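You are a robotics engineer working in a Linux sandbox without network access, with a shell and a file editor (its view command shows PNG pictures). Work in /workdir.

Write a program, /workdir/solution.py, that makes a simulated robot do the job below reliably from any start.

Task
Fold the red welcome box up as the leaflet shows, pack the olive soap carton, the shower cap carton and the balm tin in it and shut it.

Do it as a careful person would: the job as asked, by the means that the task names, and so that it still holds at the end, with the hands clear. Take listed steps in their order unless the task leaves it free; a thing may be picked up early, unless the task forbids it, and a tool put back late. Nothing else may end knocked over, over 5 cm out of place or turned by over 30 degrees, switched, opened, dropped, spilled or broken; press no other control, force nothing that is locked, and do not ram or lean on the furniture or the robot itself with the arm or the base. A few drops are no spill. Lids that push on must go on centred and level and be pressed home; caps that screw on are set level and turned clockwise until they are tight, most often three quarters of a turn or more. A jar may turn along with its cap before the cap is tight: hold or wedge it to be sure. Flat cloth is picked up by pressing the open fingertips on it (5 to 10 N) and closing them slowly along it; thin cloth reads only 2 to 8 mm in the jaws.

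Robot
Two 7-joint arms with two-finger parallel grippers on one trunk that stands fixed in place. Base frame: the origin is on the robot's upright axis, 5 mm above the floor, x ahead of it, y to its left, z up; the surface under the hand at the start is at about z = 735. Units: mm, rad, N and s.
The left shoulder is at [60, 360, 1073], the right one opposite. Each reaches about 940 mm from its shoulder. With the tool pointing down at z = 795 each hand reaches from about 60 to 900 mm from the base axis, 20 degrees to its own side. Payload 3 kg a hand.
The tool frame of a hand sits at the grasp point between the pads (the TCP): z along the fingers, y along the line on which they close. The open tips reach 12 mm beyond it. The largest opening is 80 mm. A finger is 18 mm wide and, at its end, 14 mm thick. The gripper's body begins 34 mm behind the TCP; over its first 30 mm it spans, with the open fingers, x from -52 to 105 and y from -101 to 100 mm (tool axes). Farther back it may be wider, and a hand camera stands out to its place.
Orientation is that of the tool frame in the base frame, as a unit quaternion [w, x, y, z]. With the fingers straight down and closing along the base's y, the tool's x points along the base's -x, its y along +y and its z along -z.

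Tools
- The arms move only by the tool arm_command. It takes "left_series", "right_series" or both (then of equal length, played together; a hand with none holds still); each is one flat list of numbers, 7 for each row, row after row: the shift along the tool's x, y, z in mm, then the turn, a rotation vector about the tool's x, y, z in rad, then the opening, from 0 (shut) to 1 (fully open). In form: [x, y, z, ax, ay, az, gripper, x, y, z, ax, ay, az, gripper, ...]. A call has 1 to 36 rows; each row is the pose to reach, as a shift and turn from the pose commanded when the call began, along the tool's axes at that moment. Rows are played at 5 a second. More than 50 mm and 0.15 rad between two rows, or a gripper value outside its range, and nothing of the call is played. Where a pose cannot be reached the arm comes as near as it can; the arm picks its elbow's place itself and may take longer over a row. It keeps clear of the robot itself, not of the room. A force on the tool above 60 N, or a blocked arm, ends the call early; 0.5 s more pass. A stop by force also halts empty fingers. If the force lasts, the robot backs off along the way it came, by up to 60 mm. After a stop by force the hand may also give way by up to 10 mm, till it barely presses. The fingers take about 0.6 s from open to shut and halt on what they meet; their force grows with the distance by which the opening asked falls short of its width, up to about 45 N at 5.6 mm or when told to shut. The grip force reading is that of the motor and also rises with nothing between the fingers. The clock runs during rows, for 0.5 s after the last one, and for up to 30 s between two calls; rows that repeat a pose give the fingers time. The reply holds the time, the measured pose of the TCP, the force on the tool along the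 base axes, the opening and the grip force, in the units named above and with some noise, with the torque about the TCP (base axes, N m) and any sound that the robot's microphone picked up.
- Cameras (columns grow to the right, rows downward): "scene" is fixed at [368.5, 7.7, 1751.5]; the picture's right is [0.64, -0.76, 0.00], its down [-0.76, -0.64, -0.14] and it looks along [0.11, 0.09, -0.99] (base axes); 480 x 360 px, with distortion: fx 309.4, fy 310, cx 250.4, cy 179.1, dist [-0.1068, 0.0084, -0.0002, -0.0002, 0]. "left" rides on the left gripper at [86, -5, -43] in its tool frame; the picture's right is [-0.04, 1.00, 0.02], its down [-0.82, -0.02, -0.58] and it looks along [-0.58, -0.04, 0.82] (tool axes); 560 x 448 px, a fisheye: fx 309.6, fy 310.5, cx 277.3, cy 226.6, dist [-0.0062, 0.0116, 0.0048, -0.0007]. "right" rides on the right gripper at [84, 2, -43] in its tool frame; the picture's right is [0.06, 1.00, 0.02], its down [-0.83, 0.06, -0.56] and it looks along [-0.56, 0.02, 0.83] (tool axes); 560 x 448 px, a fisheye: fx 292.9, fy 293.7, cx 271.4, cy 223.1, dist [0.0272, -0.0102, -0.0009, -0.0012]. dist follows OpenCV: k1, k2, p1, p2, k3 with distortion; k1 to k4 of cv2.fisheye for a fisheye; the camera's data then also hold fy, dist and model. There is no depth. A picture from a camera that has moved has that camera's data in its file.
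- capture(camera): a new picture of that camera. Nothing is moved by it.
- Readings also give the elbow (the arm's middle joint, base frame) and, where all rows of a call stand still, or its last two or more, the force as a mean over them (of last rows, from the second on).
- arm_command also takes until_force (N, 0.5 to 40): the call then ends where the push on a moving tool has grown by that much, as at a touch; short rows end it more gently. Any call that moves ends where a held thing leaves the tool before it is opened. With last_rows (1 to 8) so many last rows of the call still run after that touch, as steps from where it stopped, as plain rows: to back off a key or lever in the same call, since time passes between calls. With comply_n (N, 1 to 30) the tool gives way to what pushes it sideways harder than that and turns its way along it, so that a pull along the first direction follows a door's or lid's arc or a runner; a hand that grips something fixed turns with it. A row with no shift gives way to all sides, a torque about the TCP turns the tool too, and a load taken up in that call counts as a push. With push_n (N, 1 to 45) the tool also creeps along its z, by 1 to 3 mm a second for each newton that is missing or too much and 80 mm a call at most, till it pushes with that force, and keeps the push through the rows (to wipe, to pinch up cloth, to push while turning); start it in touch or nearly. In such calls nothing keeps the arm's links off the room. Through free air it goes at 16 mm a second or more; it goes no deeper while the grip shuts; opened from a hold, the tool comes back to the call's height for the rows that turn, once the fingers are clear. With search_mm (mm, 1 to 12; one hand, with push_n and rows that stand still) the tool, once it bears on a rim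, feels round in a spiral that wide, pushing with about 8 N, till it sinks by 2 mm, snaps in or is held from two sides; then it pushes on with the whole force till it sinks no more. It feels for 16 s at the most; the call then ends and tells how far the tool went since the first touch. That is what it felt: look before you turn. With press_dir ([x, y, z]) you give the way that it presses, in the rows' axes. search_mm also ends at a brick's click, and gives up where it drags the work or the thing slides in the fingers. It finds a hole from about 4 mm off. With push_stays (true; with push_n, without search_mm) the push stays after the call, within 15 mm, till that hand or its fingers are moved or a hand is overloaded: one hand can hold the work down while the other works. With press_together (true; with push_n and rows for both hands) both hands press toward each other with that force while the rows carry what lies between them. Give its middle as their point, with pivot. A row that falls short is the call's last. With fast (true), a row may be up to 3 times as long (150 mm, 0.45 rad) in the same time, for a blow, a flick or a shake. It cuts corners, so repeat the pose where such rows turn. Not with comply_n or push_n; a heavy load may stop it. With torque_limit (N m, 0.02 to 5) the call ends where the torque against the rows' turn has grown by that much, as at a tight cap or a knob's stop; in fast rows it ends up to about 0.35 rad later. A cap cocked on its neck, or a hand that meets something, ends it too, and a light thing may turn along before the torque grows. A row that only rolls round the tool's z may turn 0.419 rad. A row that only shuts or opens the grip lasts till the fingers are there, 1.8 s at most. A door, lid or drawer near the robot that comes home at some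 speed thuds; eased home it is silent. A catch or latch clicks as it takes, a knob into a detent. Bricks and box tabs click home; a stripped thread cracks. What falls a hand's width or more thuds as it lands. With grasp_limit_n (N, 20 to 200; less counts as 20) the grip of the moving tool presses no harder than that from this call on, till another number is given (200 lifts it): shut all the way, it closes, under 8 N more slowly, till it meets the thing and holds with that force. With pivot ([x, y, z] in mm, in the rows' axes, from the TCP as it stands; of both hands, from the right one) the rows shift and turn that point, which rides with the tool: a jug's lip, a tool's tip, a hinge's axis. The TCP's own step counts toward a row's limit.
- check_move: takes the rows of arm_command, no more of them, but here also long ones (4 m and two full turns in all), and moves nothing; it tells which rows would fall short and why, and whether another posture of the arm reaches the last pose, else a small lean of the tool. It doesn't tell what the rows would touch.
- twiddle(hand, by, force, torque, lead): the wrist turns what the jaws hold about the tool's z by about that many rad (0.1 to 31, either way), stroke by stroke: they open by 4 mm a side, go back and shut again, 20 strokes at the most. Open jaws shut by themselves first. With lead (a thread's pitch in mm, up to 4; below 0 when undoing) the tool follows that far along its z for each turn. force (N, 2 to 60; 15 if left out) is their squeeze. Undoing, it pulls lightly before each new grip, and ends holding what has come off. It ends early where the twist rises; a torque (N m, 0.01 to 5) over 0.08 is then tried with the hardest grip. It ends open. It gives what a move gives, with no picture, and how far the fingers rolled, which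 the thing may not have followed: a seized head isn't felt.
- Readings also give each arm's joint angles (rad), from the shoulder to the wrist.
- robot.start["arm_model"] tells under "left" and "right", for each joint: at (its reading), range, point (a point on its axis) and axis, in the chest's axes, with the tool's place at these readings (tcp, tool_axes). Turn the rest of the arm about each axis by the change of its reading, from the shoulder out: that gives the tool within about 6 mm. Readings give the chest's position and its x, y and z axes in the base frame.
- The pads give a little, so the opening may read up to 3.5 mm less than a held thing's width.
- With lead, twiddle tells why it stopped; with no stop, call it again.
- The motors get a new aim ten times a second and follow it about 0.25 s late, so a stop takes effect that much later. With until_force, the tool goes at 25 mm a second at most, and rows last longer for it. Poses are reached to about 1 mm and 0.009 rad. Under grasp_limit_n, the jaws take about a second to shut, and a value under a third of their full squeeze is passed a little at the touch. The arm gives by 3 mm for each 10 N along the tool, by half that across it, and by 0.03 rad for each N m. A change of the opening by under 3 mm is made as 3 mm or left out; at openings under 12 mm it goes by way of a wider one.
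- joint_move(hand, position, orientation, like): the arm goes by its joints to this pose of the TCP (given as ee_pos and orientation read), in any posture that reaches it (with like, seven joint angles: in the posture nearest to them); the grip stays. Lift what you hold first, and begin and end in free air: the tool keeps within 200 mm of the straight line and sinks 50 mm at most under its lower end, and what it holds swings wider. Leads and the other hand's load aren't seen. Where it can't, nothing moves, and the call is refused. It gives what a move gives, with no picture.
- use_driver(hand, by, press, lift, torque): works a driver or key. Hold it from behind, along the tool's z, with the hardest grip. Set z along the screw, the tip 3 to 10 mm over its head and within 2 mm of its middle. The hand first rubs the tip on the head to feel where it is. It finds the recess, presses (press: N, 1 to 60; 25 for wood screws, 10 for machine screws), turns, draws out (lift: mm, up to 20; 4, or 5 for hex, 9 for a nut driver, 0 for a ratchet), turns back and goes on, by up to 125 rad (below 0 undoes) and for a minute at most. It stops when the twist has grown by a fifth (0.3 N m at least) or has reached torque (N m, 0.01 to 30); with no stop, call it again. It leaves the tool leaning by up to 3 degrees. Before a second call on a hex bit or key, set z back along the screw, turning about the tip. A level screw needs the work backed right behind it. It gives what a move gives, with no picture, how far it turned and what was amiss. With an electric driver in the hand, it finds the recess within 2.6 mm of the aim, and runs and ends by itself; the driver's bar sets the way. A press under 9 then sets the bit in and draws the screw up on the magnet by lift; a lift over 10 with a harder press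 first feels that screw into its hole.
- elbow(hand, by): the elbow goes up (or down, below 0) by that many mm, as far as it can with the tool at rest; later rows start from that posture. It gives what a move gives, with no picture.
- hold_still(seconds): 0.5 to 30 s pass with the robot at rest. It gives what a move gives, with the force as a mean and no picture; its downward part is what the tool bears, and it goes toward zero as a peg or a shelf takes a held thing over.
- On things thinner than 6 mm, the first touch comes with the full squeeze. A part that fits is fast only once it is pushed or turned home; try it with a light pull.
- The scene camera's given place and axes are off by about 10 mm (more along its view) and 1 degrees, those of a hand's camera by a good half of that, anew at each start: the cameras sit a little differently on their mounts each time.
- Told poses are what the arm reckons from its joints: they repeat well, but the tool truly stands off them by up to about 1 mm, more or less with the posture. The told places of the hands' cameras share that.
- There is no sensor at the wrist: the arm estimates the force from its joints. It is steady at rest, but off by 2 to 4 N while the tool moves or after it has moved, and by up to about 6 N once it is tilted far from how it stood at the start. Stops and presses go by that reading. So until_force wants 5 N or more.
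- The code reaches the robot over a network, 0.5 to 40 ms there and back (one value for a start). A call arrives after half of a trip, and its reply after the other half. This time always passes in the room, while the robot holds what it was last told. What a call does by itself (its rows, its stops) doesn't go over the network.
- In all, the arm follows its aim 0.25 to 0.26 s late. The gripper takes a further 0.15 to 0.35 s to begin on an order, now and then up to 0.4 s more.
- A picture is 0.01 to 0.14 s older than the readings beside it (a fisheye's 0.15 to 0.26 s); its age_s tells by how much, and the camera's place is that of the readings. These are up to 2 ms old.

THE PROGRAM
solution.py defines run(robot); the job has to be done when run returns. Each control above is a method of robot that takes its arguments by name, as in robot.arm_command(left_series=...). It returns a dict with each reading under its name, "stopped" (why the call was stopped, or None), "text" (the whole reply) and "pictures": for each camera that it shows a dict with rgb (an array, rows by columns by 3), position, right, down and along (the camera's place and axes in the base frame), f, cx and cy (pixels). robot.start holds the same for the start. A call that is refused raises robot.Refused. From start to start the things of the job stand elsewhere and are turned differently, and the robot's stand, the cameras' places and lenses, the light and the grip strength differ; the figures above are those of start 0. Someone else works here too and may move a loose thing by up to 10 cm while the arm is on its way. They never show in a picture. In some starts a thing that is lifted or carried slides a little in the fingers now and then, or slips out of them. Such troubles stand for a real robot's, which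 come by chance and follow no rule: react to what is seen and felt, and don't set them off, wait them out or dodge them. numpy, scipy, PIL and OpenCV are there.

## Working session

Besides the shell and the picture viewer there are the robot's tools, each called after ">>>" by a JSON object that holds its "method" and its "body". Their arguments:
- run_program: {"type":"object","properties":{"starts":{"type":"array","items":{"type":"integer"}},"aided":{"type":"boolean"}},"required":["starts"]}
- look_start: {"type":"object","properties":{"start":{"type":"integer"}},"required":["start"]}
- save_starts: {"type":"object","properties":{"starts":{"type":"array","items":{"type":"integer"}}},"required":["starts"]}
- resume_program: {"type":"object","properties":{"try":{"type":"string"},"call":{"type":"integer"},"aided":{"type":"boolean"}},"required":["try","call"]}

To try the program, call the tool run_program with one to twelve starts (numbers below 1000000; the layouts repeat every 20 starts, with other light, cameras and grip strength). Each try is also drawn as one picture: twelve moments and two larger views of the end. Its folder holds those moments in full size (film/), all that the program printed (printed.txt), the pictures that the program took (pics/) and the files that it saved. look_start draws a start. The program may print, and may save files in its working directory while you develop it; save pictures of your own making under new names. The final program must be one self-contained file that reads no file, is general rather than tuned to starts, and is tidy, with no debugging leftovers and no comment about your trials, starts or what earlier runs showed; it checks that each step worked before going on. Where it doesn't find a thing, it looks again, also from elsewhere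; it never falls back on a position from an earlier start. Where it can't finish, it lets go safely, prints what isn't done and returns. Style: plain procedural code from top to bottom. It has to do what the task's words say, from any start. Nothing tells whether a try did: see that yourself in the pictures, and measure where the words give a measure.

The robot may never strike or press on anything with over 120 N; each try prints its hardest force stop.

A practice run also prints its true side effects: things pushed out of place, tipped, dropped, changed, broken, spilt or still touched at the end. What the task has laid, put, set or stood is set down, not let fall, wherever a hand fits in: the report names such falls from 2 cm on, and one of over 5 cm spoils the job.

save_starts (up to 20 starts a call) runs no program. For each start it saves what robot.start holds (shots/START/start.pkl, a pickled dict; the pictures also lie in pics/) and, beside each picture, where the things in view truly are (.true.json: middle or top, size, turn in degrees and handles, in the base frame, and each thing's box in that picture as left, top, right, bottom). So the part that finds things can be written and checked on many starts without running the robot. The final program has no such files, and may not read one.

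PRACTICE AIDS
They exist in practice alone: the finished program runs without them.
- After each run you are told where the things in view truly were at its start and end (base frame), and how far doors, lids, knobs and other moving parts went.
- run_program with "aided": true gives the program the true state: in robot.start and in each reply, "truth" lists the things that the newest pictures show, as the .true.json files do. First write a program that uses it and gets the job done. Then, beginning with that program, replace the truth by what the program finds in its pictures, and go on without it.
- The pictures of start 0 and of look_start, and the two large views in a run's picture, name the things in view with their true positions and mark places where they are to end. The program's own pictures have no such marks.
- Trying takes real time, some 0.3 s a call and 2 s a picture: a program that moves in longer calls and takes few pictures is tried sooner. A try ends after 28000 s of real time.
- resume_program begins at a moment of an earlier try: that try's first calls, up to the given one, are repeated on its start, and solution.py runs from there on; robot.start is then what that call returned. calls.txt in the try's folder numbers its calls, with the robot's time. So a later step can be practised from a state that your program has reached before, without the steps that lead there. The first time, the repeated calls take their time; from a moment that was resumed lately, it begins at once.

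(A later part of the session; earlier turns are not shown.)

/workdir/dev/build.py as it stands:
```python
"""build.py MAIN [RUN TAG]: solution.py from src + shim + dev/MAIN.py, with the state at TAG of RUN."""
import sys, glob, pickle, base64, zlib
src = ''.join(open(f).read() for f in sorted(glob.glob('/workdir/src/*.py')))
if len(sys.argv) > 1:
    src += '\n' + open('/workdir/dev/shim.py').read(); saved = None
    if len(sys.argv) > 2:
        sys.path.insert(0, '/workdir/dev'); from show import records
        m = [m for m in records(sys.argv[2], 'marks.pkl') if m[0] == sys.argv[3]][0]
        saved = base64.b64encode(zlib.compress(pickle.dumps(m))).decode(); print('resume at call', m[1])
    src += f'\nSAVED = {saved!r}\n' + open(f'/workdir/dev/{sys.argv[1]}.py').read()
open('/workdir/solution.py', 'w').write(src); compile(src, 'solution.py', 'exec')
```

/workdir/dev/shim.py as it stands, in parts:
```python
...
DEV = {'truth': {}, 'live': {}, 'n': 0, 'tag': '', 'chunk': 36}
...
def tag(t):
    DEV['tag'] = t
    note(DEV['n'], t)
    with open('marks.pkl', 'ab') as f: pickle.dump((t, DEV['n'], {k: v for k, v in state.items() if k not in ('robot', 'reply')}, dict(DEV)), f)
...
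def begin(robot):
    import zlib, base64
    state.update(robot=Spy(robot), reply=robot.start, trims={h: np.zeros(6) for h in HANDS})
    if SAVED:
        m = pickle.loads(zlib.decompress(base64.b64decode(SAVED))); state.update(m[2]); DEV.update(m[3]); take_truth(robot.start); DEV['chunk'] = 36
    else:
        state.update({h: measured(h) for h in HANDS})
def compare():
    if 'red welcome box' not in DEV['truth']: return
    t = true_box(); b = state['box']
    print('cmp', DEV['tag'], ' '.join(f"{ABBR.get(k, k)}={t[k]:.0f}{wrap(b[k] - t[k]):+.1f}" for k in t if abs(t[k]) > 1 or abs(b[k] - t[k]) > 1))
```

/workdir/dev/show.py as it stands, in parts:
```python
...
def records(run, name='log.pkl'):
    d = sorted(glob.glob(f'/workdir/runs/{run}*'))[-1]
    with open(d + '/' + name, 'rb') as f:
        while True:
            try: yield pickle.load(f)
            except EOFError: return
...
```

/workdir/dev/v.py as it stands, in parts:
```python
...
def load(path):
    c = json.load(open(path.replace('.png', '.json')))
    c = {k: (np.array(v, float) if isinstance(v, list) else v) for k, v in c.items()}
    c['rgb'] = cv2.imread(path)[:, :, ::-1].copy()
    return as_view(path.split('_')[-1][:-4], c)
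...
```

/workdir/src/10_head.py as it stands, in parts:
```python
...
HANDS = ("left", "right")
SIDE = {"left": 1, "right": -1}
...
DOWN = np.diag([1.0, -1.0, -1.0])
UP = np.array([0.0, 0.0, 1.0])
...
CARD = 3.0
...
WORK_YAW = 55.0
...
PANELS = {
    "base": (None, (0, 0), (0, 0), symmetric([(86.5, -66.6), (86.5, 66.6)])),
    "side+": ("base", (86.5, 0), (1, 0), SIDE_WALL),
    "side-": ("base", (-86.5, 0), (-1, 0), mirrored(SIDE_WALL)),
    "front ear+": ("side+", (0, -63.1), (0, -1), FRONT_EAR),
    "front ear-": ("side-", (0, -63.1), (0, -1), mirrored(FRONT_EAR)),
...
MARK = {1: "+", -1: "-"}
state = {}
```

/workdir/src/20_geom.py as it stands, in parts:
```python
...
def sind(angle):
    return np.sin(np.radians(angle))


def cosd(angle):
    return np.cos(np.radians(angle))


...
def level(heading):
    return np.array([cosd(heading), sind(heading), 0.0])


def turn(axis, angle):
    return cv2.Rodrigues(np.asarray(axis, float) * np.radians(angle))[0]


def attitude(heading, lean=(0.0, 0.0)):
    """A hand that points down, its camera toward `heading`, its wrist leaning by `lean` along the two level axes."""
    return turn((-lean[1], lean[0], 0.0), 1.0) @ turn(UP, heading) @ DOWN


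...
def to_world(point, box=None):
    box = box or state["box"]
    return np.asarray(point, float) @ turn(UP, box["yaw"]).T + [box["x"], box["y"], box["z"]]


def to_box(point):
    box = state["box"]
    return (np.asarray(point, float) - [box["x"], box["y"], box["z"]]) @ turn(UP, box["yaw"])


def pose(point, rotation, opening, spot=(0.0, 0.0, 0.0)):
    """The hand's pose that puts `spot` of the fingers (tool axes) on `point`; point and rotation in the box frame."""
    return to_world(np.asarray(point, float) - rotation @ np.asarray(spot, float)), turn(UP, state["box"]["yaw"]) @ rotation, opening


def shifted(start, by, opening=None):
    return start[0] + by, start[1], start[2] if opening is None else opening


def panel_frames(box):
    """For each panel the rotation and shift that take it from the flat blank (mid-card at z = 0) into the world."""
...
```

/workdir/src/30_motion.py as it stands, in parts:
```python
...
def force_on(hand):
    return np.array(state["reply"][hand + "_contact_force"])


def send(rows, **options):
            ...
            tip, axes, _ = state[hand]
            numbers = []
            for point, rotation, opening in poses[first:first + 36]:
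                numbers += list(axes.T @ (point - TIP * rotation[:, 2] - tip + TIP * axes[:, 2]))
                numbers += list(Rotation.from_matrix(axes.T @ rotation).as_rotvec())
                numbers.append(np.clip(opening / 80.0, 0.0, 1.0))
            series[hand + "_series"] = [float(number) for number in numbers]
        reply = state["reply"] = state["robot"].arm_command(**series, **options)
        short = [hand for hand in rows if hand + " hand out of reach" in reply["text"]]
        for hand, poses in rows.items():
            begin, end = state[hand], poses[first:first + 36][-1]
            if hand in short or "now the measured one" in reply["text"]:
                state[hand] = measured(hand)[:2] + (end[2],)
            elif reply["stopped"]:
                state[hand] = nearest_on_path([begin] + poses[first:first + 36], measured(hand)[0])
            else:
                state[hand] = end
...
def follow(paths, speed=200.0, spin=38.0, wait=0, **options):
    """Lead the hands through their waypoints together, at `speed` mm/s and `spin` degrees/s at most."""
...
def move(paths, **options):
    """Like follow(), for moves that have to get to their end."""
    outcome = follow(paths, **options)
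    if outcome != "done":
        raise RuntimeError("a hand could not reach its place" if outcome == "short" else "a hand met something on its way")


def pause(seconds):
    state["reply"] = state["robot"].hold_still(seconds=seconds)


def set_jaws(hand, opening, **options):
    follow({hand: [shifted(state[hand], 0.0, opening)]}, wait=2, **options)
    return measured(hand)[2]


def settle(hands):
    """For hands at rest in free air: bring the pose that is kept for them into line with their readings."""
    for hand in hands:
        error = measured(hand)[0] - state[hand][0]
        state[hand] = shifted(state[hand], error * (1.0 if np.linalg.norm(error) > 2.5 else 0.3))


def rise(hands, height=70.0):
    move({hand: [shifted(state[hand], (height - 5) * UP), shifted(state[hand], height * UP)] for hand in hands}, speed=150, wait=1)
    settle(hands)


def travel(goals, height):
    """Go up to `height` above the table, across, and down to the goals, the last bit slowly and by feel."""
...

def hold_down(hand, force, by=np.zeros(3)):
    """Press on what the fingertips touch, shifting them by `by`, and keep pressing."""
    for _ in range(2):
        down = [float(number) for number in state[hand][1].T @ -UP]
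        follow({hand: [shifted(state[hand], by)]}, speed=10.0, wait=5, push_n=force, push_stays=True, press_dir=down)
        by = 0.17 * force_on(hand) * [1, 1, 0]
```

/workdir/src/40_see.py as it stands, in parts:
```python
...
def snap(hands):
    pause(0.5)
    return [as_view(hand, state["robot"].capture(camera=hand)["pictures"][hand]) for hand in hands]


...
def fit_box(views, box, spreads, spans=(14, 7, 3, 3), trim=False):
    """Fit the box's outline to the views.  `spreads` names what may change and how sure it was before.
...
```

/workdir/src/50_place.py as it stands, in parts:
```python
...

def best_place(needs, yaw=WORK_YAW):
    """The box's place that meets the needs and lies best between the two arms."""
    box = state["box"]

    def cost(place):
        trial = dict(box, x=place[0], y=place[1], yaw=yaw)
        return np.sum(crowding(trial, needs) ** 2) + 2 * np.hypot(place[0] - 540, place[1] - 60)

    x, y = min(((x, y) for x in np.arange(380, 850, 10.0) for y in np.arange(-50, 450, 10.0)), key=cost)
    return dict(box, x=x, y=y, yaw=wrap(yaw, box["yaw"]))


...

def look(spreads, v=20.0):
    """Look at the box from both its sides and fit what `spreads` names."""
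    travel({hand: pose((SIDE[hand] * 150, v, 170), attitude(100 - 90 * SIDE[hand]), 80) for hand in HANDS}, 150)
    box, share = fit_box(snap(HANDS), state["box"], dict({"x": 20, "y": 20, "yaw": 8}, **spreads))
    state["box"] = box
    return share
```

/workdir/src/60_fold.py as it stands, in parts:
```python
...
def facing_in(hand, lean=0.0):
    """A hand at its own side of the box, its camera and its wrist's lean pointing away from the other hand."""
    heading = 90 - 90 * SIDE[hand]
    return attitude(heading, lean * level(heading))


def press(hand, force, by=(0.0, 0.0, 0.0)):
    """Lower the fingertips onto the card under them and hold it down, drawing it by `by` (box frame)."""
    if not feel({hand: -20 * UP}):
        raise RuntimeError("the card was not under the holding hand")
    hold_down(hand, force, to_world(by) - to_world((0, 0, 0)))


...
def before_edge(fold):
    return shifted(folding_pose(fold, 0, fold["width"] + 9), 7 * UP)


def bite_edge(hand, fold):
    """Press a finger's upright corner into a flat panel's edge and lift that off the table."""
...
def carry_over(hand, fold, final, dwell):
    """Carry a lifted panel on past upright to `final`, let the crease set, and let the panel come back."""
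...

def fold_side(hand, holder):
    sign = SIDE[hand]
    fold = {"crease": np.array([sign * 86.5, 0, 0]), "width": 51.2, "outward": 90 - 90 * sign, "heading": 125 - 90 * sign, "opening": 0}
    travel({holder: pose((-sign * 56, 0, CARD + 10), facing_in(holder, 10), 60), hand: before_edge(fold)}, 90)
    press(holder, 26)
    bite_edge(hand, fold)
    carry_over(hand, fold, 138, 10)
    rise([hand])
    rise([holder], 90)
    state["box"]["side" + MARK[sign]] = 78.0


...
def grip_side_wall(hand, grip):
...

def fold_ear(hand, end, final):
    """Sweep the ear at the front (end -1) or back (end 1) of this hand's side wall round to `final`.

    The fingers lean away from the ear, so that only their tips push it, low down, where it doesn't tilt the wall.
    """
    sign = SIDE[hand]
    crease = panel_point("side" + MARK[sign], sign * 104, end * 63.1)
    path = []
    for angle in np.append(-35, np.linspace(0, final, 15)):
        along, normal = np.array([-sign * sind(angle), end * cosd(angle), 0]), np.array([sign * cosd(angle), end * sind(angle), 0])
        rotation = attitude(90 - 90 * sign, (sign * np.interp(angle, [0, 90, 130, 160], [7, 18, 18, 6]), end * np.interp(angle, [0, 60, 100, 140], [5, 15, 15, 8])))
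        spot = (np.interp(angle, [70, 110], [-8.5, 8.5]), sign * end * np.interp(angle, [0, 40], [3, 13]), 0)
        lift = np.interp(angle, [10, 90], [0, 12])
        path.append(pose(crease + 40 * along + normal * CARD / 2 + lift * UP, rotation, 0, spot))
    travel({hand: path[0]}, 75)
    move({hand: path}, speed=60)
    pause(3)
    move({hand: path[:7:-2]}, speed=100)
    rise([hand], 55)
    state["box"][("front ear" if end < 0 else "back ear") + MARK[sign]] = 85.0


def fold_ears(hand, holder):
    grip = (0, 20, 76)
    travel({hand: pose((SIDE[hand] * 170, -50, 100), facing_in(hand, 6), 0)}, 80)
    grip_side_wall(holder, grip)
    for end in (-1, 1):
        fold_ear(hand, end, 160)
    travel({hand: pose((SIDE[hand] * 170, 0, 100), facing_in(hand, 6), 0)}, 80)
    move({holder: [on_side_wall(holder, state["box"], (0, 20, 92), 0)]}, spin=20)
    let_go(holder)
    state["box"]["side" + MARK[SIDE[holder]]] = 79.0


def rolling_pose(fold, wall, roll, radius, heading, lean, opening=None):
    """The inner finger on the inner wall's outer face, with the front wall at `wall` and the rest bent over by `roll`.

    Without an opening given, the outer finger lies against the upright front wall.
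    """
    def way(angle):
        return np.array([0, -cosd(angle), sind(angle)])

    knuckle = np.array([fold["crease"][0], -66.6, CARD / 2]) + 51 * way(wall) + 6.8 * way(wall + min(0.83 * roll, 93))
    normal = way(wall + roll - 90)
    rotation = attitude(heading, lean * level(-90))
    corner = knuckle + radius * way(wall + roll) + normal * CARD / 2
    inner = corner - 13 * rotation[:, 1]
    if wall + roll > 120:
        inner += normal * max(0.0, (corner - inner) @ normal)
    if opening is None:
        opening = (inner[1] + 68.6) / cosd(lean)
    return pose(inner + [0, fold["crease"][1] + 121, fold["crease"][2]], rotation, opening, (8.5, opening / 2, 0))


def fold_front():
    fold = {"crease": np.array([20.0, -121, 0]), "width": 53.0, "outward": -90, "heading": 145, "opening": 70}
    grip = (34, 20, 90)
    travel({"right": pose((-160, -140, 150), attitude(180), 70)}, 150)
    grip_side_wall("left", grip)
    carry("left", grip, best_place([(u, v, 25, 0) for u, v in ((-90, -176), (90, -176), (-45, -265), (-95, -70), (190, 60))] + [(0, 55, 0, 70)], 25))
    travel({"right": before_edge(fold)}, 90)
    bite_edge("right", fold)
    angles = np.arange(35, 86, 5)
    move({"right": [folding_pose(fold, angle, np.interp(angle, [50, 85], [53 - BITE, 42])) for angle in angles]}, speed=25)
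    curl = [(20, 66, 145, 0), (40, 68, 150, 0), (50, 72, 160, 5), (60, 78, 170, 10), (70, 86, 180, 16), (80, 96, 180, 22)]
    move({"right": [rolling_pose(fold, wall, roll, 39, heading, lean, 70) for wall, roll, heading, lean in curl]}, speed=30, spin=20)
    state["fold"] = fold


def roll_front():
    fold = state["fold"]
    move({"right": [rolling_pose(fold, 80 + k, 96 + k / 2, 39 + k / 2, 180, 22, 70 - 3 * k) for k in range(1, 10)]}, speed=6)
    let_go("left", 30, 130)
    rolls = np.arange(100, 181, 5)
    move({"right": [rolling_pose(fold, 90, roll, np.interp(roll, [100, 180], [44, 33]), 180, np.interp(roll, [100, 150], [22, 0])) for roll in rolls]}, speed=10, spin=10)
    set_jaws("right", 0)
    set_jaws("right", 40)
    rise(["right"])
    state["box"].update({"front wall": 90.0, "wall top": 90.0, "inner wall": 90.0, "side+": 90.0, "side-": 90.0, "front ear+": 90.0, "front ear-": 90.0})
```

View /workdir/tmp/a.png

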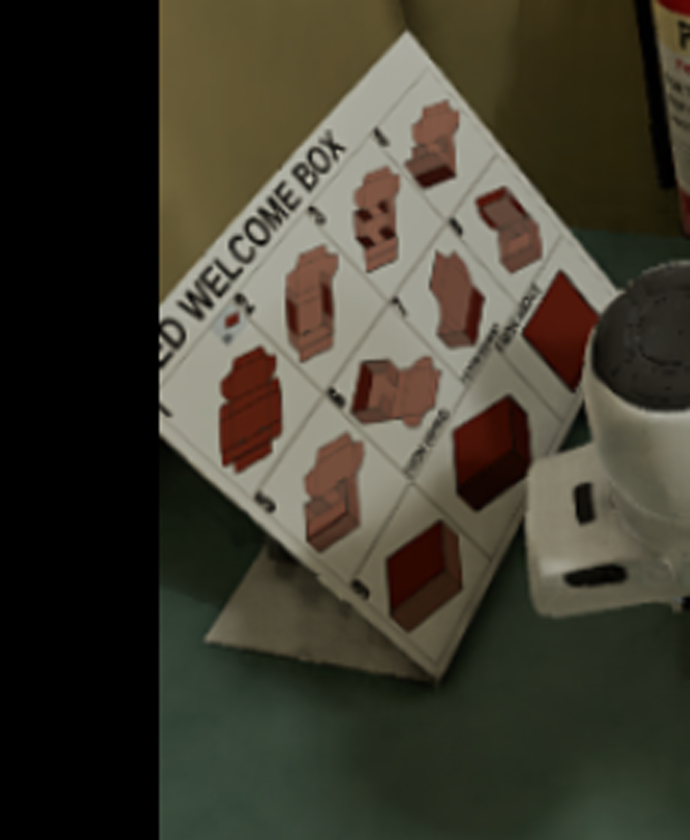

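```bash
cd /workdir && python3 - <<'E'
p='src/60_fold.py'; s=open(p).read()
a=s.index('def fold_side('); b=s.index('def fold_ear(')
s=s[:a]+'''def fold_up(hand, holder, panel, v, final, dwell):
    """Fold up this hand's side wall or wing, while the other hand holds down the panel that it hangs on."""
    sign = SIDE[hand]
    _, crease, _, outline = PANELS[panel + "+"]
    fold = {"crease": np.array([sign * crease[0], v, 0]), "width": max(u for u, _ in outline) - crease[0],
            "outward": 90 - 90 * sign, "heading": 125 - 90 * sign, "opening": 0}
    travel({holder: pose((-sign * (56 if panel == "side" else 46), v, CARD + 10), facing_in(holder, 10), 50), hand: before_edge(fold)}, 90)
    press(holder, 26)
    bite_edge(hand, fold)
    carry_over(hand, fold, final, dwell)
    rise([hand])
    rise([holder], 90)
    state["box"][panel + MARK[sign]] = 0.57 * final


def on_side_wall(hand, v, lean):
    """A hold astride this hand's side wall, leaning toward the hand's own end of the box: (panel, point, rotation)."""
    sign = SIDE[hand]
    return "side" + MARK[sign], (sign * 114, v, 0), turn((0, sign, 0), 90) @ attitude(sign * 90, lean * level(sign * 90))


def on_flap():
    return "flap", (0, 262, 0), turn((-1, 0, 0), 90) @ DOWN


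def holding(hold, box, opening):
    rotation, shift = panel_frames(box)[hold[0]]
    return rotation @ hold[1] + shift, rotation @ hold[2], opening


def pinch(hand, hold, height=100.0):
    ready = holding(hold, state["box"], 44)
    travel({hand: shifted(ready, -36 * ready[1][:, 2])}, height)
    move({hand: [ready]}, speed=25, until_force=15)
    if not 0.2 < set_jaws(hand, 0, grasp_limit_n=200) < 6:
        raise RuntimeError("the card is not in the jaws")


def let_go(hand, opening=36, back=70):
    set_jaws(hand, opening)
    move({hand: [shifted(state[hand], -back * state[hand][1][:, 2])]}, speed=120)


def carry(hand, hold, goal):
    """Slide, turn, tip or fold the box by the panel that the hand holds, till it is as `goal` says."""
    box = state["box"]
    count = 1 + int(max(abs(goal[key] - box[key]) for key in goal) / 8)
    stages = [dict(box, **{key: box[key] + step / count * (goal[key] - box[key]) for key in goal}) for step in range(1, count + 1)]
    move({hand: [holding(hold, stage, 0) for stage in stages]}, speed=70, spin=21)
    state["box"] = stages[-1]


'''+s[b:]
a=s.index('def fold_ears('); b=s.index('def rolling_pose(')
s=s[:a]+'''def fold_ears(hand, holder):
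    hold = on_side_wall(holder, 0, 20)
    travel({hand: pose((SIDE[hand] * 170, -50, 100), facing_in(hand, 6), 0)}, 80)
    state["box"][hold[0]] = 76.0
    pinch(holder, hold)
    for end in (-1, 1):
        fold_ear(hand, end, 160)
    travel({hand: pose((SIDE[hand] * 190, 0, 100), facing_in(hand, 6), 0)}, 80)
    carry(holder, hold, {hold[0]: 92})
    let_go(holder)
    state["box"].update({hold[0]: 80.0, "side" + MARK[SIDE[hand]]: 70.0})


'''+s[b:]
s=s.replace('''    grip = (34, 20, 90)
''','''    hold = on_side_wall("left", 34, 24)
''').replace('''    grip_side_wall("left", grip)
    carry("left", grip, best''','''    state["box"]["side+"] = 90.0
    pinch("left", hold)
    carry("left", hold, best''')
a=s.index('    set_jaws("right", 0)\n')
s=s[:a]+'''

def lock_front():
    """Squeeze the inner wall over its slots and push it down, gripping lightly, till its tabs click home."""
    home = rolling_pose(state["fold"], 90, 180, 33, 180, 0, 13)
    state["clicks"] = 0
    for force in (32, 42, 50):
        set_jaws("right", 0, grasp_limit_n=200)
        follow({"right": [home]}, wait=2)
        set_jaws("right", 0, grasp_limit_n=20)
        push_down("right", force)
        if state["clicks"]:
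            break
    follow({"right": [shifted(home, -6 * UP, 24)]}, wait=2)
    push_down("right", 25)
    rise(["right"], 100)
    state["box"].update({name: 90.0 for name in ("front wall", "wall top", "inner wall", "side+", "side-", "front ear+", "front ear-")})


def fold_back():
    """Tip the tray over its back crease, so that the table folds the back wall, and set it down again."""
    hold = on_side_wall("left", -25, -35)
    park("right")
    pinch("left", hold)
    carry("left", hold, {"tipped": 92, "back wall": 92})
    pause(6)
    carry("left", hold, {"tipped": 0, "back wall": 52})
    let_go("left", 30, 100)


def fold_flap():
    """Take the raised lid by its flap, lay it flat, bend the flap over and turn the wings toward the hands."""
    park("right")
    pinch("left", on_flap(), 230)
    carry("left", on_flap(), {"tipped": state["box"]["back wall"], "lid": 0, "flap": 90})
    carry("left", on_flap(), {"flap": 116})
    pause(4)
    carry("left", on_flap(), {"flap": 85})
    carry("left", on_flap(), best_place([(-175, 197, 25, -20), (-250, 150, 0, -999), (175, 197, 25, 0), (-87, -14, 20, 0), (87, -14, 20, 0), (-46, 230, 0, 30)], 70, 190))
    carry("left", on_flap(), {"flap": 70})
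    let_go("left")
'''
open(p,'w').write(s)
p='src/30_motion.py'; s=open(p).read()
s=s.replace('''        short = [hand''','''        state["clicks"] += reply["text"].count("click")
        short = [hand''').replace('''def hold_down(''','''def push_down(hand, force):
    """Go down, step by step, till the hand bears on something with this force."""
    for _ in range(10):
        missing = force - force_on(hand)[2]
        if missing < 2 or follow({hand: [shifted(state[hand], -min(8.0, 1 + 0.45 * missing) * UP)]}, speed=20, wait=1) != "done":
            break


def park(hand):
    """Take a hand up and out of the other one's way."""
    travel({hand: (np.array([430.0, 40 + 330 * SIDE[hand], state["box"]["z"] + 260]), attitude(180), 80)}, 260)


def hold_down(''')
open(p,'w').write(s)
p='src/50_place.py'; s=open(p).read()
s=s.replace('def best_place(needs, yaw=WORK_YAW):','def best_place(needs, yaw=WORK_YAW, v=0.0):').replace('2 * np.hypot(place[0] - 540, place[1] - 60)','2 * np.linalg.norm(to_world((0, v, 0), trial)[:2] - [540, 60])').replace('np.arange(380, 850, 10.0)','np.arange(380, 950, 10.0)')
a=s.index('def look(')
s=s[:a]+'''def look(spreads, guesses=({},), v=20.0, height=170.0):
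    """Look at the box from both its sides and fit what `spreads` names, beginning with each of the guesses."""
    travel({hand: pose((SIDE[hand] * 150, v, height), attitude(100 - 90 * SIDE[hand]), 80) for hand in HANDS}, height)
    views = snap(HANDS)
    fits = [fit_box(views, dict(state["box"], **guess), dict({"x": 20, "y": 20, "yaw": 8}, **spreads)) for guess in guesses]
    state["box"], share = max(fits, key=lambda fit: fit[1])
    return share


'''
open(p,'w').write(s)
p='dev/shim.py'; s=open(p).read()
s=s.replace("reply=robot.start, trims","reply=robot.start, clicks=0, trims"); open(p,'w').write(s)
E
cat > dev/m2.py <<'E'
def run(robot):
    begin(robot)
    go = lambda t: STAGES.index(t) >= STAGES.index(first) and not tag(t)
    STAGES = ['sides', 'ears', 'front', 'roll', 'back', 'flap', 'wings', 'down']; first = DEV['tag']
    if go('sides'):
        fold_up('left', 'right', 'side', 0, 138, 10)
        fold_up('right', 'left', 'side', 0, 138, 10)
        print(look({'side+': 10, 'side-': 10})); compare()
    if go('ears'):
        fold_ears('right', 'left')
        fold_ears('left', 'right')
        print(look({'side+': 10, 'side-': 10})); compare()
    if go('front'):
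        fold_front()
    if go('roll'):
        roll_front(); lock_front()
        print(look({})); compare()
    if go('back'):
        DEV['chunk'] = 12
        fold_back(); DEV['chunk'] = 36
        print(look({'back wall': 10, 'lid': 2}, [{'back wall': a} for a in (40, 46, 52, 58)], 80, 210)); compare()
    if go('flap'):
        DEV['chunk'] = 12
        fold_flap(); DEV['chunk'] = 36
        print(look({'back wall': 5, 'tipped': 5, 'flap': 10}, v=150, height=190)); compare()
    if go('wings'):
        fold_up('left', 'right', 'wing', 197, 162, 5)
        fold_up('right', 'left', 'wing', 197, 162, 5)
        print(look({'back wall': 5, 'tipped': 5, 'flap': 10, 'wing+': 10, 'wing-': 10}, v=150, height=190)); compare()
    tag('down')
E
python3 dev/build.py m2 026 roll
```

```text
resume at call 161
```

>>> {"method": "resume_program", "body": {"try": "026_start18", "call": 161, "aided": true}}

```text
start 18: the program ran to its end; ended at 470 s after 87 calls; force stops 0; side effects: none; picture: runs/030_start18/film.png
truly, at the start (base frame, mm): red welcome box middle [567.0, 247.0, 741.0], turned 164.0 degrees; olive soap carton middle [529.0, -200.0, 753.0], turned 131.0 degrees; red welcome box inside top [567.0, 245.0, 742.0], turned 164.0 degrees; shower cap carton middle [634.0, -197.0, 752.0], turned -31.0 degrees; balm tin middle [459.0, -164.0, 751.0], turned 43.0 degrees; red welcome box front wall middle [593.0, 336.0, 741.0], turned to -0.0 degrees (shut 90.0, open 0.0); red welcome box wall top middle [601.0, 363.0, 741.0], turned to -0.0 degrees (shut 90.0, open 0.0); red welcome box right side middle [460.0, 278.0, 741.0], turned to -0.0 degrees (shut 90.0, open 0.0); red welcome box right front ear middle [485.0, 367.0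, 741.0], turned to -0.0 degrees (shut 90.0, open 0.0); red welcome box inner wall middle [609.0, 391.0, 741.0], turned to -0.0 degrees (shut 90.0, open 0.0); toiletries tray middle [549.0, -189.0, 745.0], turned 72.0 degrees; red welcome box back wall middle [542.0, 158.0, 741.0], turned to -0.0 degrees (shut 90.0, open 0.0); fire extinguisher middle [804.0, -422.0, 908.0], turned -177.0 degrees; red welcome box right back ear middle [434.0, 190.0, 741.0], turned to 0.0 degrees (shut 90.0, open 0.0); red welcome box left side middle [675.0, 216.0, 741.0], turned to -0.0 degrees (shut 90.0, open 0.0); red welcome box left front ear middle [701.0, 305.0, 741.0], turned to -0.0 degrees (shut 90.0, open 0.0)
truly, at the end (base frame, mm): red welcome box middle [735.0, 68.0, 783.0], turned 70.0 degrees; olive soap carton middle [529.0, -200.0, 753.0], turned 131.0 degrees; red welcome box inside top [733.0, 69.0, 783.0], turned 70.0 degrees; shower cap carton middle [634.0, -197.0, 752.0], turned -31.0 degrees; balm tin middle [459.0, -164.0, 751.0], turned 43.0 degrees; red welcome box left side middle [691.0, -8.0, 803.0], turned to 89.2 degrees (shut 90.0, open 0.0); red welcome box right side middle [749.0, 155.0, 803.0], turned to 90.1 degrees (shut 90.0, open 0.0); red welcome box left lid wing middle [551.0, 48.0, 760.0], turned to 94.1 degrees (shut 90.0, open 0.0); red welcome box right lid wing middle [605.0, 200.0, 760.0], turned to 93.9 degrees (shut 90.0, open 0.0); red welcome box left back ear middle [653.0, 36.0, 761.0], turned to 85.9 degrees (shut 90.0, open 0.0); red welcome box right back ear middle [692.0, 145.0, 761.0], turned to 86.4 degrees (shut 90.0, open 0.0); red welcome box wall top middle [751.0, 63.0, 863.0], turned to 89.5 degrees (shut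 90.0, open 0.0); red welcome box inner wall middle [763.0, 58.0, 841.0], turned to 89.7 degrees (shut 90.0, open 0.0); red welcome box front wall middle [768.0, 57.0, 845.0], turned to 89.4 degrees (shut 90.0, open 0.0); red welcome box lid middle [580.0, 123.0, 741.0], turned to -0.0 degrees (shut 90.0, open 0.0); red welcome box back wall middle [662.0, 94.0, 741.0], turned to 39.5 degrees (shut 90.0, open 0.0)
truly, parts that move: red welcome box front wall turns from 90 (shut) to 0 (open) degrees: -0 at the start, -0 to 90.5 on the way, 89.4 at the end; red welcome box wall top turns from 90 (shut) to 0 (open) degrees: -0 at the start, -0 to 89.6 on the way, 89.5 at the end; red welcome box right side turns from 90 (shut) to 0 (open) degrees: -0 at the start, -0 to 91.6 on the way, 90.1 at the end; red welcome box right front ear turns from 90 (shut) to 0 (open) degrees: -0 at the start, -1.2 to 153.1 on the way, 89.6 at the end; red welcome box inner wall turns from 90 (shut) to 0 (open) degrees: -0 at the start, -0 to 109.9 on the way, 89.7 at the end; red welcome box back wall turns from 90 (shut) to 0 (open) degrees: -0 at the start, -0.3 to 90.6 on the way, 39.5 at the end; red welcome box right back ear turns from 90 (shut) to 0 (open) degrees: 0 at the start, -1.2 to 154.8 on the way, 86.4 at the end; red welcome box left side turns from 90 (shut) to 0 (open) degrees: -0 at the start, -0 to 91.9 on the way, 89.2 at the end
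0.8509485094850948
cmp roll x=560+0.5 y=121-0.8 z=739-0.7 yaw=25-0.1 S+=89+0.8 S-=89+0.8 FE+=90+0.4 FE-=90+0.4 BE+=87-1.7 BE-=86-1.1 FW=89+0.6 WT=90+0.4 IW=90+0.4
0.7963917525773195
cmp back x=559+0.7 y=122-1.2 z=739-0.7 yaw=25+0.1 S+=90-0.1 S-=89+0.8 FE+=90+0.4 FE-=90+0.4 BE+=87-1.7 BE-=86-1.0 FW=89+0.6 WT=90+0.4 IW=90+0.4 BW=40+0.0
0.7439353099730458
cmp flap x=750+2.0 y=62-0.7 z=739-0.7 yaw=70-0.0 tipped=39+0.7 S+=90-0.1 S-=89+0.8 FE+=90+0.4 FE-=90+0.4 BE+=86-1.4 BE-=86-0.9 FW=89+0.6 WT=90+0.5 IW=90+0.4 BW=40+0.6 FL=66+0.5
0.6975476839237057
cmp wings x=749+2.7 y=63-0.6 z=739-0.7 yaw=70-0.1 tipped=39+1.0 S+=90-0.1 S-=89+0.8 FE+=90+0.4 FE-=90+0.4 BE+=86-1.4 BE-=86-0.9 FW=89+0.6 WT=90+0.5 IW=90+0.3 BW=40+1.1 W+=94+4.1 W-=94+4.0 FL=66+0.7
```

```bash
cd /workdir && python3 dev/show.py 030 | grep -E "[A-Z][A-Z+-][0-9-]|box|STOP|\||=="
```

```text
== roll
162 t292 R(29.0,-45.2,43.4)F(0,-2,4)w43.0 box(-1,2,0,0) S+90 S-89 FE+90 FE-96 BE+87 BE-86 FW90 WT85 IW13
163 t293 L(86.4,35.1,27.5)F(0,0,0)w29.7 box(-1,3,0,0)
164 t295 L(86.6,78.3,149.1)F(3,0,0) FE-95
165 t301 R(30.1,-57.8,28.2)F(-2,3,14)w12.0 box(0,3,0,0) S+88 FE-90 FW90 WT72 IW101
166 t303 R(31.4,-58.5,27.9)F(1,2,11)w9.2 box(1,4,0,0) WT70 IW110
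167 t304 R(28.8,-60.9,20.2)F(-2,-1,4)w13.9 box(0,0,0,0) WT72 IW101
168 t306 R(28.6,-61.6,20.1)F(-1,0,1)w9.3 box(0,1,0,0) IW108
169 t307 R(30.9,-60.9,20.1)F(-2,-1,15) box(2,2,0,0)
170 t308 R(31.7,-60.5,18.9)F(-7,-2,26) box(3,2,0,0) WT81 IW100 | heard: click, click
173 t311 R(28.3,-61.2,13.9)F(1,0,1)w24.4 box(0,1,0,0) IW98
175 t314 R(31.3,-60.1,8.8)F(-5,0,20) box(1,1,0,0) WT89 IW90
177 t316 R(28.4,-61.5,94.5)F(0,1,-1) box(0,1,0,0)
== back
188 t334 L(86.8,-24.7,29.3)F(0,1,0)w2.7 box(-1,0,1,0) S+89
189 t337 L(86.9,23.3,87.9)F(1,0,2) box(0,2,0,45) BW44
190 t340 L(86.2,97.1,95.4)F(2,-4,9) box(-1,1,0,91) BE+91 BE-91 BW91 LID1
191 t346 l(86.2,97.3,95.4)F(1,-3,6) box(0,1,0,91)
192 t349 L(86.4,23.2,88.8)F(1,1,6) box(0,2,0,46) BE+87 BE-86 BW46
193 t352 L(86.8,-24.4,30.2)F(-1,1,2) box(0,2,0,0) BW40
194 t354 L(86.7,-24.2,29.1)F(-1,-1,1)w29.7 box(0,3,0,0)
196 t359 L(150.1,79.8,210.4)F(0,0,0)w79.8 R(-149.6,80.0,208.4)F(-1,0,1) box(0,2,0,0) LID-0
== flap
200 t364 R(-279.1,-281.5,260.4)F(-1,1,1) box(0,1,0,0)
206 t378 L(-0.2,241.2,23.6)F(-1,-1,2) box(2,0,0,39) BW39 FL89
207 t381 L(0.5,232.1,21.3)F(-1,0,2) FL116
209 t388 L(0.3,243.2,23.2)F(-1,-1,1) box(1,1,0,39) FL85
210 t391 L(-19.5,157.0,22.9)F(-1,1,1) box(75,-67,23,39)
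211 t394 L(-25.2,36.6,22.6)F(0,0,0) box(147,-134,45,39)
212 t396 L(0.7,248.6,21.4)F(0,0,1) box(2,1,0,39) FL70
213 t397 L(0.6,248.5,21.4)F(0,0,1)w35.7 FL66
== wings
219 t406 L(150.3,192.1,26.6)F(0,-1,0)w0.0 R(-46.3,196.3,33.1)F(0,1,0)w52.5 box(0,2,0,39)
221 t409 R(-45.8,196.1,6.0)F(-1,2,1) STOP 
224 t415 L(150.1,191.5,0.9)F(0,-1,1) r(-45.6,195.9,5.3)F(-6,4,26) STOP 
226 t420 L(133.9,191.8,19.7)F(8,-1,-1) r(-45.6,195.9,5.3)F(-6,4,26) W+27
227 t424 L(66.5,191.3,11.2)F(2,1,3) r(-45.6,195.9,5.3)F(-6,4,26) box(1,2,0,39) W+160
229 t432 L(110.2,191.7,28.3)F(1,0,1) r(-45.5,195.9,5.3)F(-6,4,26) W+94
231 t435 R(-47.6,197.4,81.8)F(0,0,-2) box(0,2,0,39)
234 t440 L(46.0,197.0,5.5)F(1,1,2) STOP 
237 t446 l(46.3,196.7,4.6)F(2,3,26) R(-149.4,203.8,1.3)F(0,0,1) STOP 
239 t451 l(46.3,196.7,4.6)F(3,3,26) R(-133.7,203.3,20.3)F(-12,1,0) W-26
240 t456 l(46.4,196.7,4.6)F(2,3,26) R(-65.2,203.0,11.8)F(-1,1,3) W-160
242 t463 l(46.3,196.7,4.6)F(2,3,26) R(-109.2,203.0,28.9)F(2,1,0) W-94
244 t467 L(46.8,198.3,83.7)F(0,0,1) box(0,3,0,39)
```

```bash
cd /workdir && cat >> src/60_fold.py <<'E'


def set_tray_down():
    """Turn the box by its flap so that its front is toward the right hand, and rock it back onto its base."""
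    park("right")
    pinch("left", on_flap(), 150)
    carry("left", on_flap(), best_place([(-90, -70, 25, 0), (90, -70, 25, 0), (-25, -230, 10, -999), (0, 55, 0, 70)], 25))
    carry("left", on_flap(), {"tipped": 0})
    let_go("left")
E
cat > src/80_shut.py <<'E'


# ---------------------------------------------------------------- shutting

def on_lid(wall, lid, lean=25.0):
    """The left hand behind the lid near its far end, with the back wall and the lid at these angles."""
    def way(angle):
        return np.array([0, cosd(angle), sind(angle)])

    normal = way(wall + lid - 90)
    corner = np.array([25, 66.6, CARD / 2]) + 51 * way(wall) + 123 * way(wall + lid) + normal * CARD / 2 - 28 * way(max(wall + lid, 90 - lean))
    corner += normal * 17 * max(0.0, sind(wall + lid + lean - 180))
    return pose(corner, attitude(90, (0, lean)), 0, (-8.5, 0, 0))


def on_flap_face(lid, flap, lean):
    """The right hand's fingertips on the outer face of the flap, in front of the half shut lid."""
    rotation, shift = panel_frames(dict(state["box"], **{"back wall": 90, "lid": lid, "flap": flap}))["flap"]
    return pose(to_box(rotation @ [-25, 240.6 + 28, -CARD / 2] + shift), attitude(-90, (0, -lean)), 0, (-8.5, 0, 0))


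def shut_lid():
    box = state["box"]
    holder = pose((-25, -64, 64), attitude(-90, (0, -42)), 0, (8.5, 0, 0))
    travel({"right": holder, "left": shifted(on_lid(box["back wall"], box["lid"]), to_world((0, 15, 0)) - to_world((0, 0, 0)))}, 230)
    press("right", 14)
    move({"left": [on_lid(*angles) for angles in np.linspace((box["back wall"], box["lid"]), (90, 15), 8)] + [on_lid(90, lid) for lid in (25, 35, 45)]}, speed=60)
    move({"right": [shifted(holder, 0.0), shifted(holder, to_world((0, -35, 20)) - to_world((0, 0, 0)))]}, speed=80, wait=1)
    settle(["right"])
    tag('tuck')
    move({"left": [on_lid(90, lid) for lid in (53, 61)]}, speed=40)
    move({"right": [on_flap_face(61, flap, np.interp(flap, [60, 110], [40, 25])) for flap in range(45, 116, 10)]}, speed=30)
    lids = np.arange(64, 75, 2.5)
    move({"left": [on_lid(90, lid) for lid in lids], "right": [on_flap_face(lid, 178 - lid, 25) for lid in lids]}, speed=15)
    move({"right": [shifted(state["right"], to_world((0, -70, 30)) - to_world((0, 0, 0)))]}, speed=80)
    move({"left": [on_lid(90, lid, lean) for lid, lean in ((78, 18), (83, 9), (88, 0))]}, speed=15, spin=15)
    push_down("left", 15)
    pause(5)
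    rise(["left"])
    pause(10)
E
python3 - <<'E'
p='/workdir/dev/m2.py'; s=open(p).read()
s=s.replace("'down']","'down', 'shut', 'end']").replace("    tag('down')\n","""    if go('down'):
        set_tray_down()
        print(look({'back wall': 10, 'lid': 3, 'flap': 10, 'wing+': 10, 'wing-': 10}, v=80, height=210)); compare()
    if go('shut'):
        DEV['chunk'] = 5
        shut_lid()
    tag('end')
""")
open(p,'w').write(s)
E
python3 dev/build.py m2 030 down
```

```text
resume at call 248
```

>>> {"method": "resume_program", "body": {"try": "030_start18", "call": 248, "aided": true}}

```text
start 18: the program crashed; ended at 489 s after 7 calls; force stops 0; side effects: welcome box flap is still touched; picture: runs/031_start18/film.png
truly, at the start (base frame, mm): red welcome box middle [567.0, 247.0, 741.0], turned 164.0 degrees; olive soap carton middle [529.0, -200.0, 753.0], turned 131.0 degrees; red welcome box inside top [567.0, 245.0, 742.0], turned 164.0 degrees; shower cap carton middle [634.0, -197.0, 752.0], turned -31.0 degrees; balm tin middle [459.0, -164.0, 751.0], turned 43.0 degrees; red welcome box front wall middle [593.0, 336.0, 741.0], turned to -0.0 degrees (shut 90.0, open 0.0); red welcome box wall top middle [601.0, 363.0, 741.0], turned to -0.0 degrees (shut 90.0, open 0.0); red welcome box right side middle [460.0, 278.0, 741.0], turned to -0.0 degrees (shut 90.0, open 0.0); red welcome box right front ear middle [485.0, 367.0, 741.0], turned to -0.0 degrees (shut 90.0, open 0.0); red welcome box inner wall middle [609.0, 391.0, 741.0], turned to -0.0 degrees (shut 90.0, open 0.0); toiletries tray middle [549.0, -189.0, 745.0], turned 72.0 degrees; red welcome box back wall middle [542.0, 158.0, 741.0], turned to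 -0.0 degrees (shut 90.0, open 0.0); fire extinguisher middle [804.0, -422.0, 908.0], turned -177.0 degrees; red welcome box right back ear middle [434.0, 190.0, 741.0], turned to 0.0 degrees (shut 90.0, open 0.0); red welcome box left side middle [675.0, 216.0, 741.0], turned to -0.0 degrees (shut 90.0, open 0.0); red welcome box left front ear middle [701.0, 305.0, 741.0], turned to -0.0 degrees (shut 90.0, open 0.0)
truly, at the end (base frame, mm): red welcome box middle [534.0, 77.0, 773.0], turned 25.0 degrees; olive soap carton middle [529.0, -200.0, 753.0], turned 131.0 degrees; shower cap carton middle [634.0, -197.0, 752.0], turned -31.0 degrees; balm tin middle [459.0, -164.0, 751.0], turned 43.0 degrees; red welcome box lid flap middle [435.0, 290.0, 793.0], turned to 66.1 degrees (shut 90.0, open 0.0); red welcome box lid middle [463.0, 231.0, 761.0], turned to -0.2 degrees (shut 90.0, open 0.0); red welcome box right lid wing middle [536.0, 265.0, 780.0], turned to 93.8 degrees (shut 90.0, open 0.0); red welcome box left lid wing middle [390.0, 197.0, 781.0], turned to 94.1 degrees (shut 90.0, open 0.0); red welcome box back wall middle [498.0, 153.0, 746.0], turned to 39.0 degrees (shut 90.0, open 0.0); red welcome box right back ear middle [557.0, 165.0, 764.0], turned to 86.3 degrees (shut 90.0, open 0.0); red welcome box left back ear middle [452.0, 116.0, 765.0], turned to 85.8 degrees (shut 90.0, open 0.0); red welcome box right side middle [607.0, 125.0, 795.0], turned to 90.1 degrees (shut 90.0, open 0.0); red welcome box left side middle [450.0, 52.0, 796.0], turned to 89.2 degrees (shut 90.0, open 0.0); red welcome box wall top middle [548.0, 49.0, 848.0], turned to 89.5 degrees (shut 90.0, open 0.0); red welcome box inner wall middle [551.0, 41.0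, 824.0], turned to 89.7 degrees (shut 90.0, open 0.0); red welcome box front wall middle [554.0, 35.0, 827.0], turned to 89.4 degrees (shut 90.0, open 0.0)
truly, parts that move: red welcome box front wall turns from 90 (shut) to 0 (open) degrees: -0 at the start, -0 to 90.5 on the way, 89.4 at the end; red welcome box wall top turns from 90 (shut) to 0 (open) degrees: -0 at the start, -0 to 89.6 on the way, 89.5 at the end; red welcome box right side turns from 90 (shut) to 0 (open) degrees: -0 at the start, -0 to 90.1 on the way, 90.1 at the end; red welcome box right front ear turns from 90 (shut) to 0 (open) degrees: -0 at the start, -0 to -0 on the way, -0 at the end; red welcome box inner wall turns from 90 (shut) to 0 (open) degrees: -0 at the start, -0 to 109.9 on the way, 89.7 at the end; red welcome box back wall turns from 90 (shut) to 0 (open) degrees: -0 at the start, -0 to 90.6 on the way, 39 at the end; red welcome box right back ear turns from 90 (shut) to 0 (open) degrees: 0 at the start, 0 to 91.4 on the way, 86.3 at the end; red welcome box left side turns from 90 (shut) to 0 (open) degrees: -0 at the start, -0 to 89.2 on the way, 89.2 at the end
Traceback (most recent call last):
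  File "solution.py", line 980, in run
    set_tray_down()
    ~~~~~~~~~~~~~^^
  File "solution.py", line 836, in set_tray_down
    carry("left", on_flap(), {"tipped": 0})
    ~~~~~^^^^^^^^^^^^^^^^^^^^^^^^^^^^^^^^^^
  File "solution.py", line 707, in carry
    move({hand: [holding(hold, stage, 0) for stage in stages]}, speed=70, spin=21)
    ~~~~^^^^^^^^^^^^^^^^^^^^^^^^^^^^^^^^^^^^^^^^^^^^^^^^^^^^^^^^^^^^^^^^^^^^^^^^^^
  File "solution.py", line 224, in move
    raise RuntimeError("a hand could not reach its place" if outcome == "short" else "a hand met something on its way")
RuntimeError: a hand could not reach its place
```

```bash
cd /workdir && G=1 python3 dev/show.py 031 shut,tuck
```

```text
(no output)
```

```bash
cd /workdir && python3 - <<'E'
import sys,pickle; sys.path.insert(0,'dev')
from show import records
for r in list(records('031'))[-3:]:
    print(r['n'],r['left_ee_pos'],r['left_joint angles'],r['left_elbow'],[l for l in r['text'].split('\n') if 'reach' in l or 'allow' in l and 'left' in l])
m=pickle.load(open('shots/18/start.pkl','rb'))['arm_model']['left']
print({k:v for k,v in m.items() if k!='joints'}) if isinstance(m,dict) else print(m)
for j in m.get('joints',[]): print(j)
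E
```

```text
253 [512.4, 148.2, 771.3] [2.417, -0.871, -2.18, 2.351, -1.972, 0.557, -0.106] [309.1, 490.1, 1240.0] ["left joints allow a turn about the tool's z of: [3.665, -2.443]"]
254 [433.1, 299.6, 773.5] [2.494, -0.572, -2.761, 2.445, -2.122, -0.223, -0.895] [266.0, 478.0, 1297.1] ["left joints allow a turn about the tool's z of: [3.491, -6.283]"]
255 [435.0, 293.7, 804.2] [2.857, -0.449, -2.859, 2.29, -2.852, -0.34, 0.131] [267.0, 395.9, 1323.0] ['left hand out of reach, approached as far as the arm can: row 4 (row 4: joint 1, 3, 5 at its end (1 is at the shoulder); short by 12.0 mm and 0.07 rad)', "left joints allow a turn about the tool's z of: [3.665, -1.92]"]
{'at': [0.0555, -0.15446, 0.06248, 2.31134, 0.01169, 0.98367, 0.11188], 'range': [[-2.86234, 2.86234], [-1.72788, 1.72788], [-2.86234, 2.86234], [0.10472, 3.03687], [-2.86234, 2.86234], [-0.57596, 3.12414], [-3.64774, 2.07694]], 'point': [[60.0, 360.0, 0.0], [60.0, 360.0, 0.0], [11.5, 362.7, 312.2], [92.4, 353.0, 324.9], [455.6, 311.6, 181.1], [455.6, 311.6, 181.1], [543.1, 301.9, 74.2]], 'axis': [[0.0, 0.0, -1.0], [0.0555, 0.9985, 0.0], [0.1535, -0.0085, -0.9881], [0.1171, 0.9931, 0.0096], [-0.8278, 0.0922, 0.5534], [0.1106, 0.9939, -0.0001], [-0.0007, 0.0002, 1.0]], 'slides': [False, False, False, False, False, False, False], 'tcp': [543.2, 301.9, -25.8], 'tool_axes': [[-1.0, -0.001, -0.0007], [-0.001, 1.0, -0.0002], [0.0007, -0.0002, -1.0]]}
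```

```bash
cd /workdir && cat > dev/joints.py <<'E'
import sys; sys.path.insert(0,'dev')
from show import records
import numpy as np
for h in ('left','right'):
    last=np.zeros(7); print(h)
    for run in sys.argv[2:]:
        for r in records(run):
            q=r.get(h+'_joint angles')
            if q and np.abs(np.array(q)-last)[[0,2,4]].max()>float(sys.argv[1]):
                last=np.array(q); print(r['n'],r['tag'],*[f'{x:.0f}' for x in r[h+'_ee_pos']],'|',*[f'{x:.1f}' for x in q])
E
python3 dev/joints.py 0.45 020 026 030 031
```

```text
left
13 survey 564 235 1035 | 0.4 0.1 -0.0 2.1 -0.5 1.2 -0.9
18 slide0 502 331 867 | 0.3 0.1 -0.2 2.6 0.3 0.4 -1.6
35 slide1 488 233 756 | 0.4 0.4 -0.0 2.5 0.8 0.2 -1.8
44 slide1 610 204 920 | 0.6 0.3 -0.3 2.1 0.1 0.7 -1.8
49 slide2 516 172 767 | 0.6 0.5 -0.1 2.4 0.7 0.3 -1.6
55 slide2 610 205 920 | 0.6 0.3 -0.4 2.1 0.1 0.7 -1.8
97 ears 586 162 822 | 0.4 0.4 -0.0 2.2 1.1 0.3 -1.2
117 ears 679 184 850 | 0.5 0.6 -0.2 1.8 0.3 0.8 -2.1
132 ears 505 156 777 | 0.0 0.5 0.4 2.4 1.0 0.2 -2.8
134 ears 637 213 851 | 0.3 0.5 -0.0 2.0 0.2 0.7 -2.1
144 front 550 167 824 | 0.3 0.4 0.2 2.4 0.8 -0.0 -0.9
168 roll 604 231 899 | -0.1 0.3 0.4 2.3 0.5 0.4 -1.4
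177 roll 688 202 921 | -0.1 0.5 0.4 1.8 -0.2 0.9 -2.1
162 roll 622 192 777 | -0.0 0.6 0.3 2.2 0.5 0.2 -1.4
178 roll 688 201 920 | -0.1 0.5 0.4 1.8 -0.2 0.9 -2.1
184 back 663 117 855 | 0.5 0.9 0.0 1.3 -0.4 1.5 -0.6
189 back 629 179 838 | -0.0 0.5 0.3 2.1 0.0 0.4 -0.9
190 back 594 253 840 | -1.2 1.1 1.2 2.4 0.4 0.0 -1.9
192 back 628 179 839 | 0.0 0.5 0.2 2.1 0.1 0.4 -0.9
193 back 652 128 778 | 0.5 1.0 -0.0 1.3 -0.3 1.4 -0.5
196 back 663 255 961 | -0.0 0.3 0.2 1.9 -0.1 0.9 -2.3
202 flap 453 350 918 | 1.1 -0.6 -1.4 2.8 0.7 0.4 -3.6
206 flap 458 339 774 | 1.9 -0.7 -2.1 2.6 -1.4 0.6 -1.7
211 flap 521 144 773 | 2.5 -0.9 -2.1 2.3 -1.4 0.7 -0.6
212 flap 513 147 771 | 2.5 -0.8 -2.2 2.3 -1.9 0.5 -0.2
215 flap 660 252 940 | 2.3 -0.8 -1.9 1.9 -0.8 1.1 -1.1
250 down 499 152 825 | 2.3 -0.7 -2.1 2.5 -1.8 0.5 -0.2
254 down 433 300 774 | 2.5 -0.6 -2.8 2.4 -2.1 -0.2 -0.9
255 down 435 294 804 | 2.9 -0.4 -2.9 2.3 -2.9 -0.3 0.1
right
9 survey 386 144 1036 | 0.8 0.2 0.2 1.9 -0.1 1.0 0.7
48 slide2 569 -35 900 | 0.3 0.3 0.3 2.2 0.1 0.4 -0.6
107 ears 392 21 787 | 0.8 0.4 0.0 2.4 -0.5 0.2 0.3
118 ears 499 -24 822 | -0.2 0.6 0.8 2.3 -0.0 0.4 -2.1
150 front 637 -99 854 | 0.3 0.6 0.2 1.9 -0.1 0.7 0.4
```

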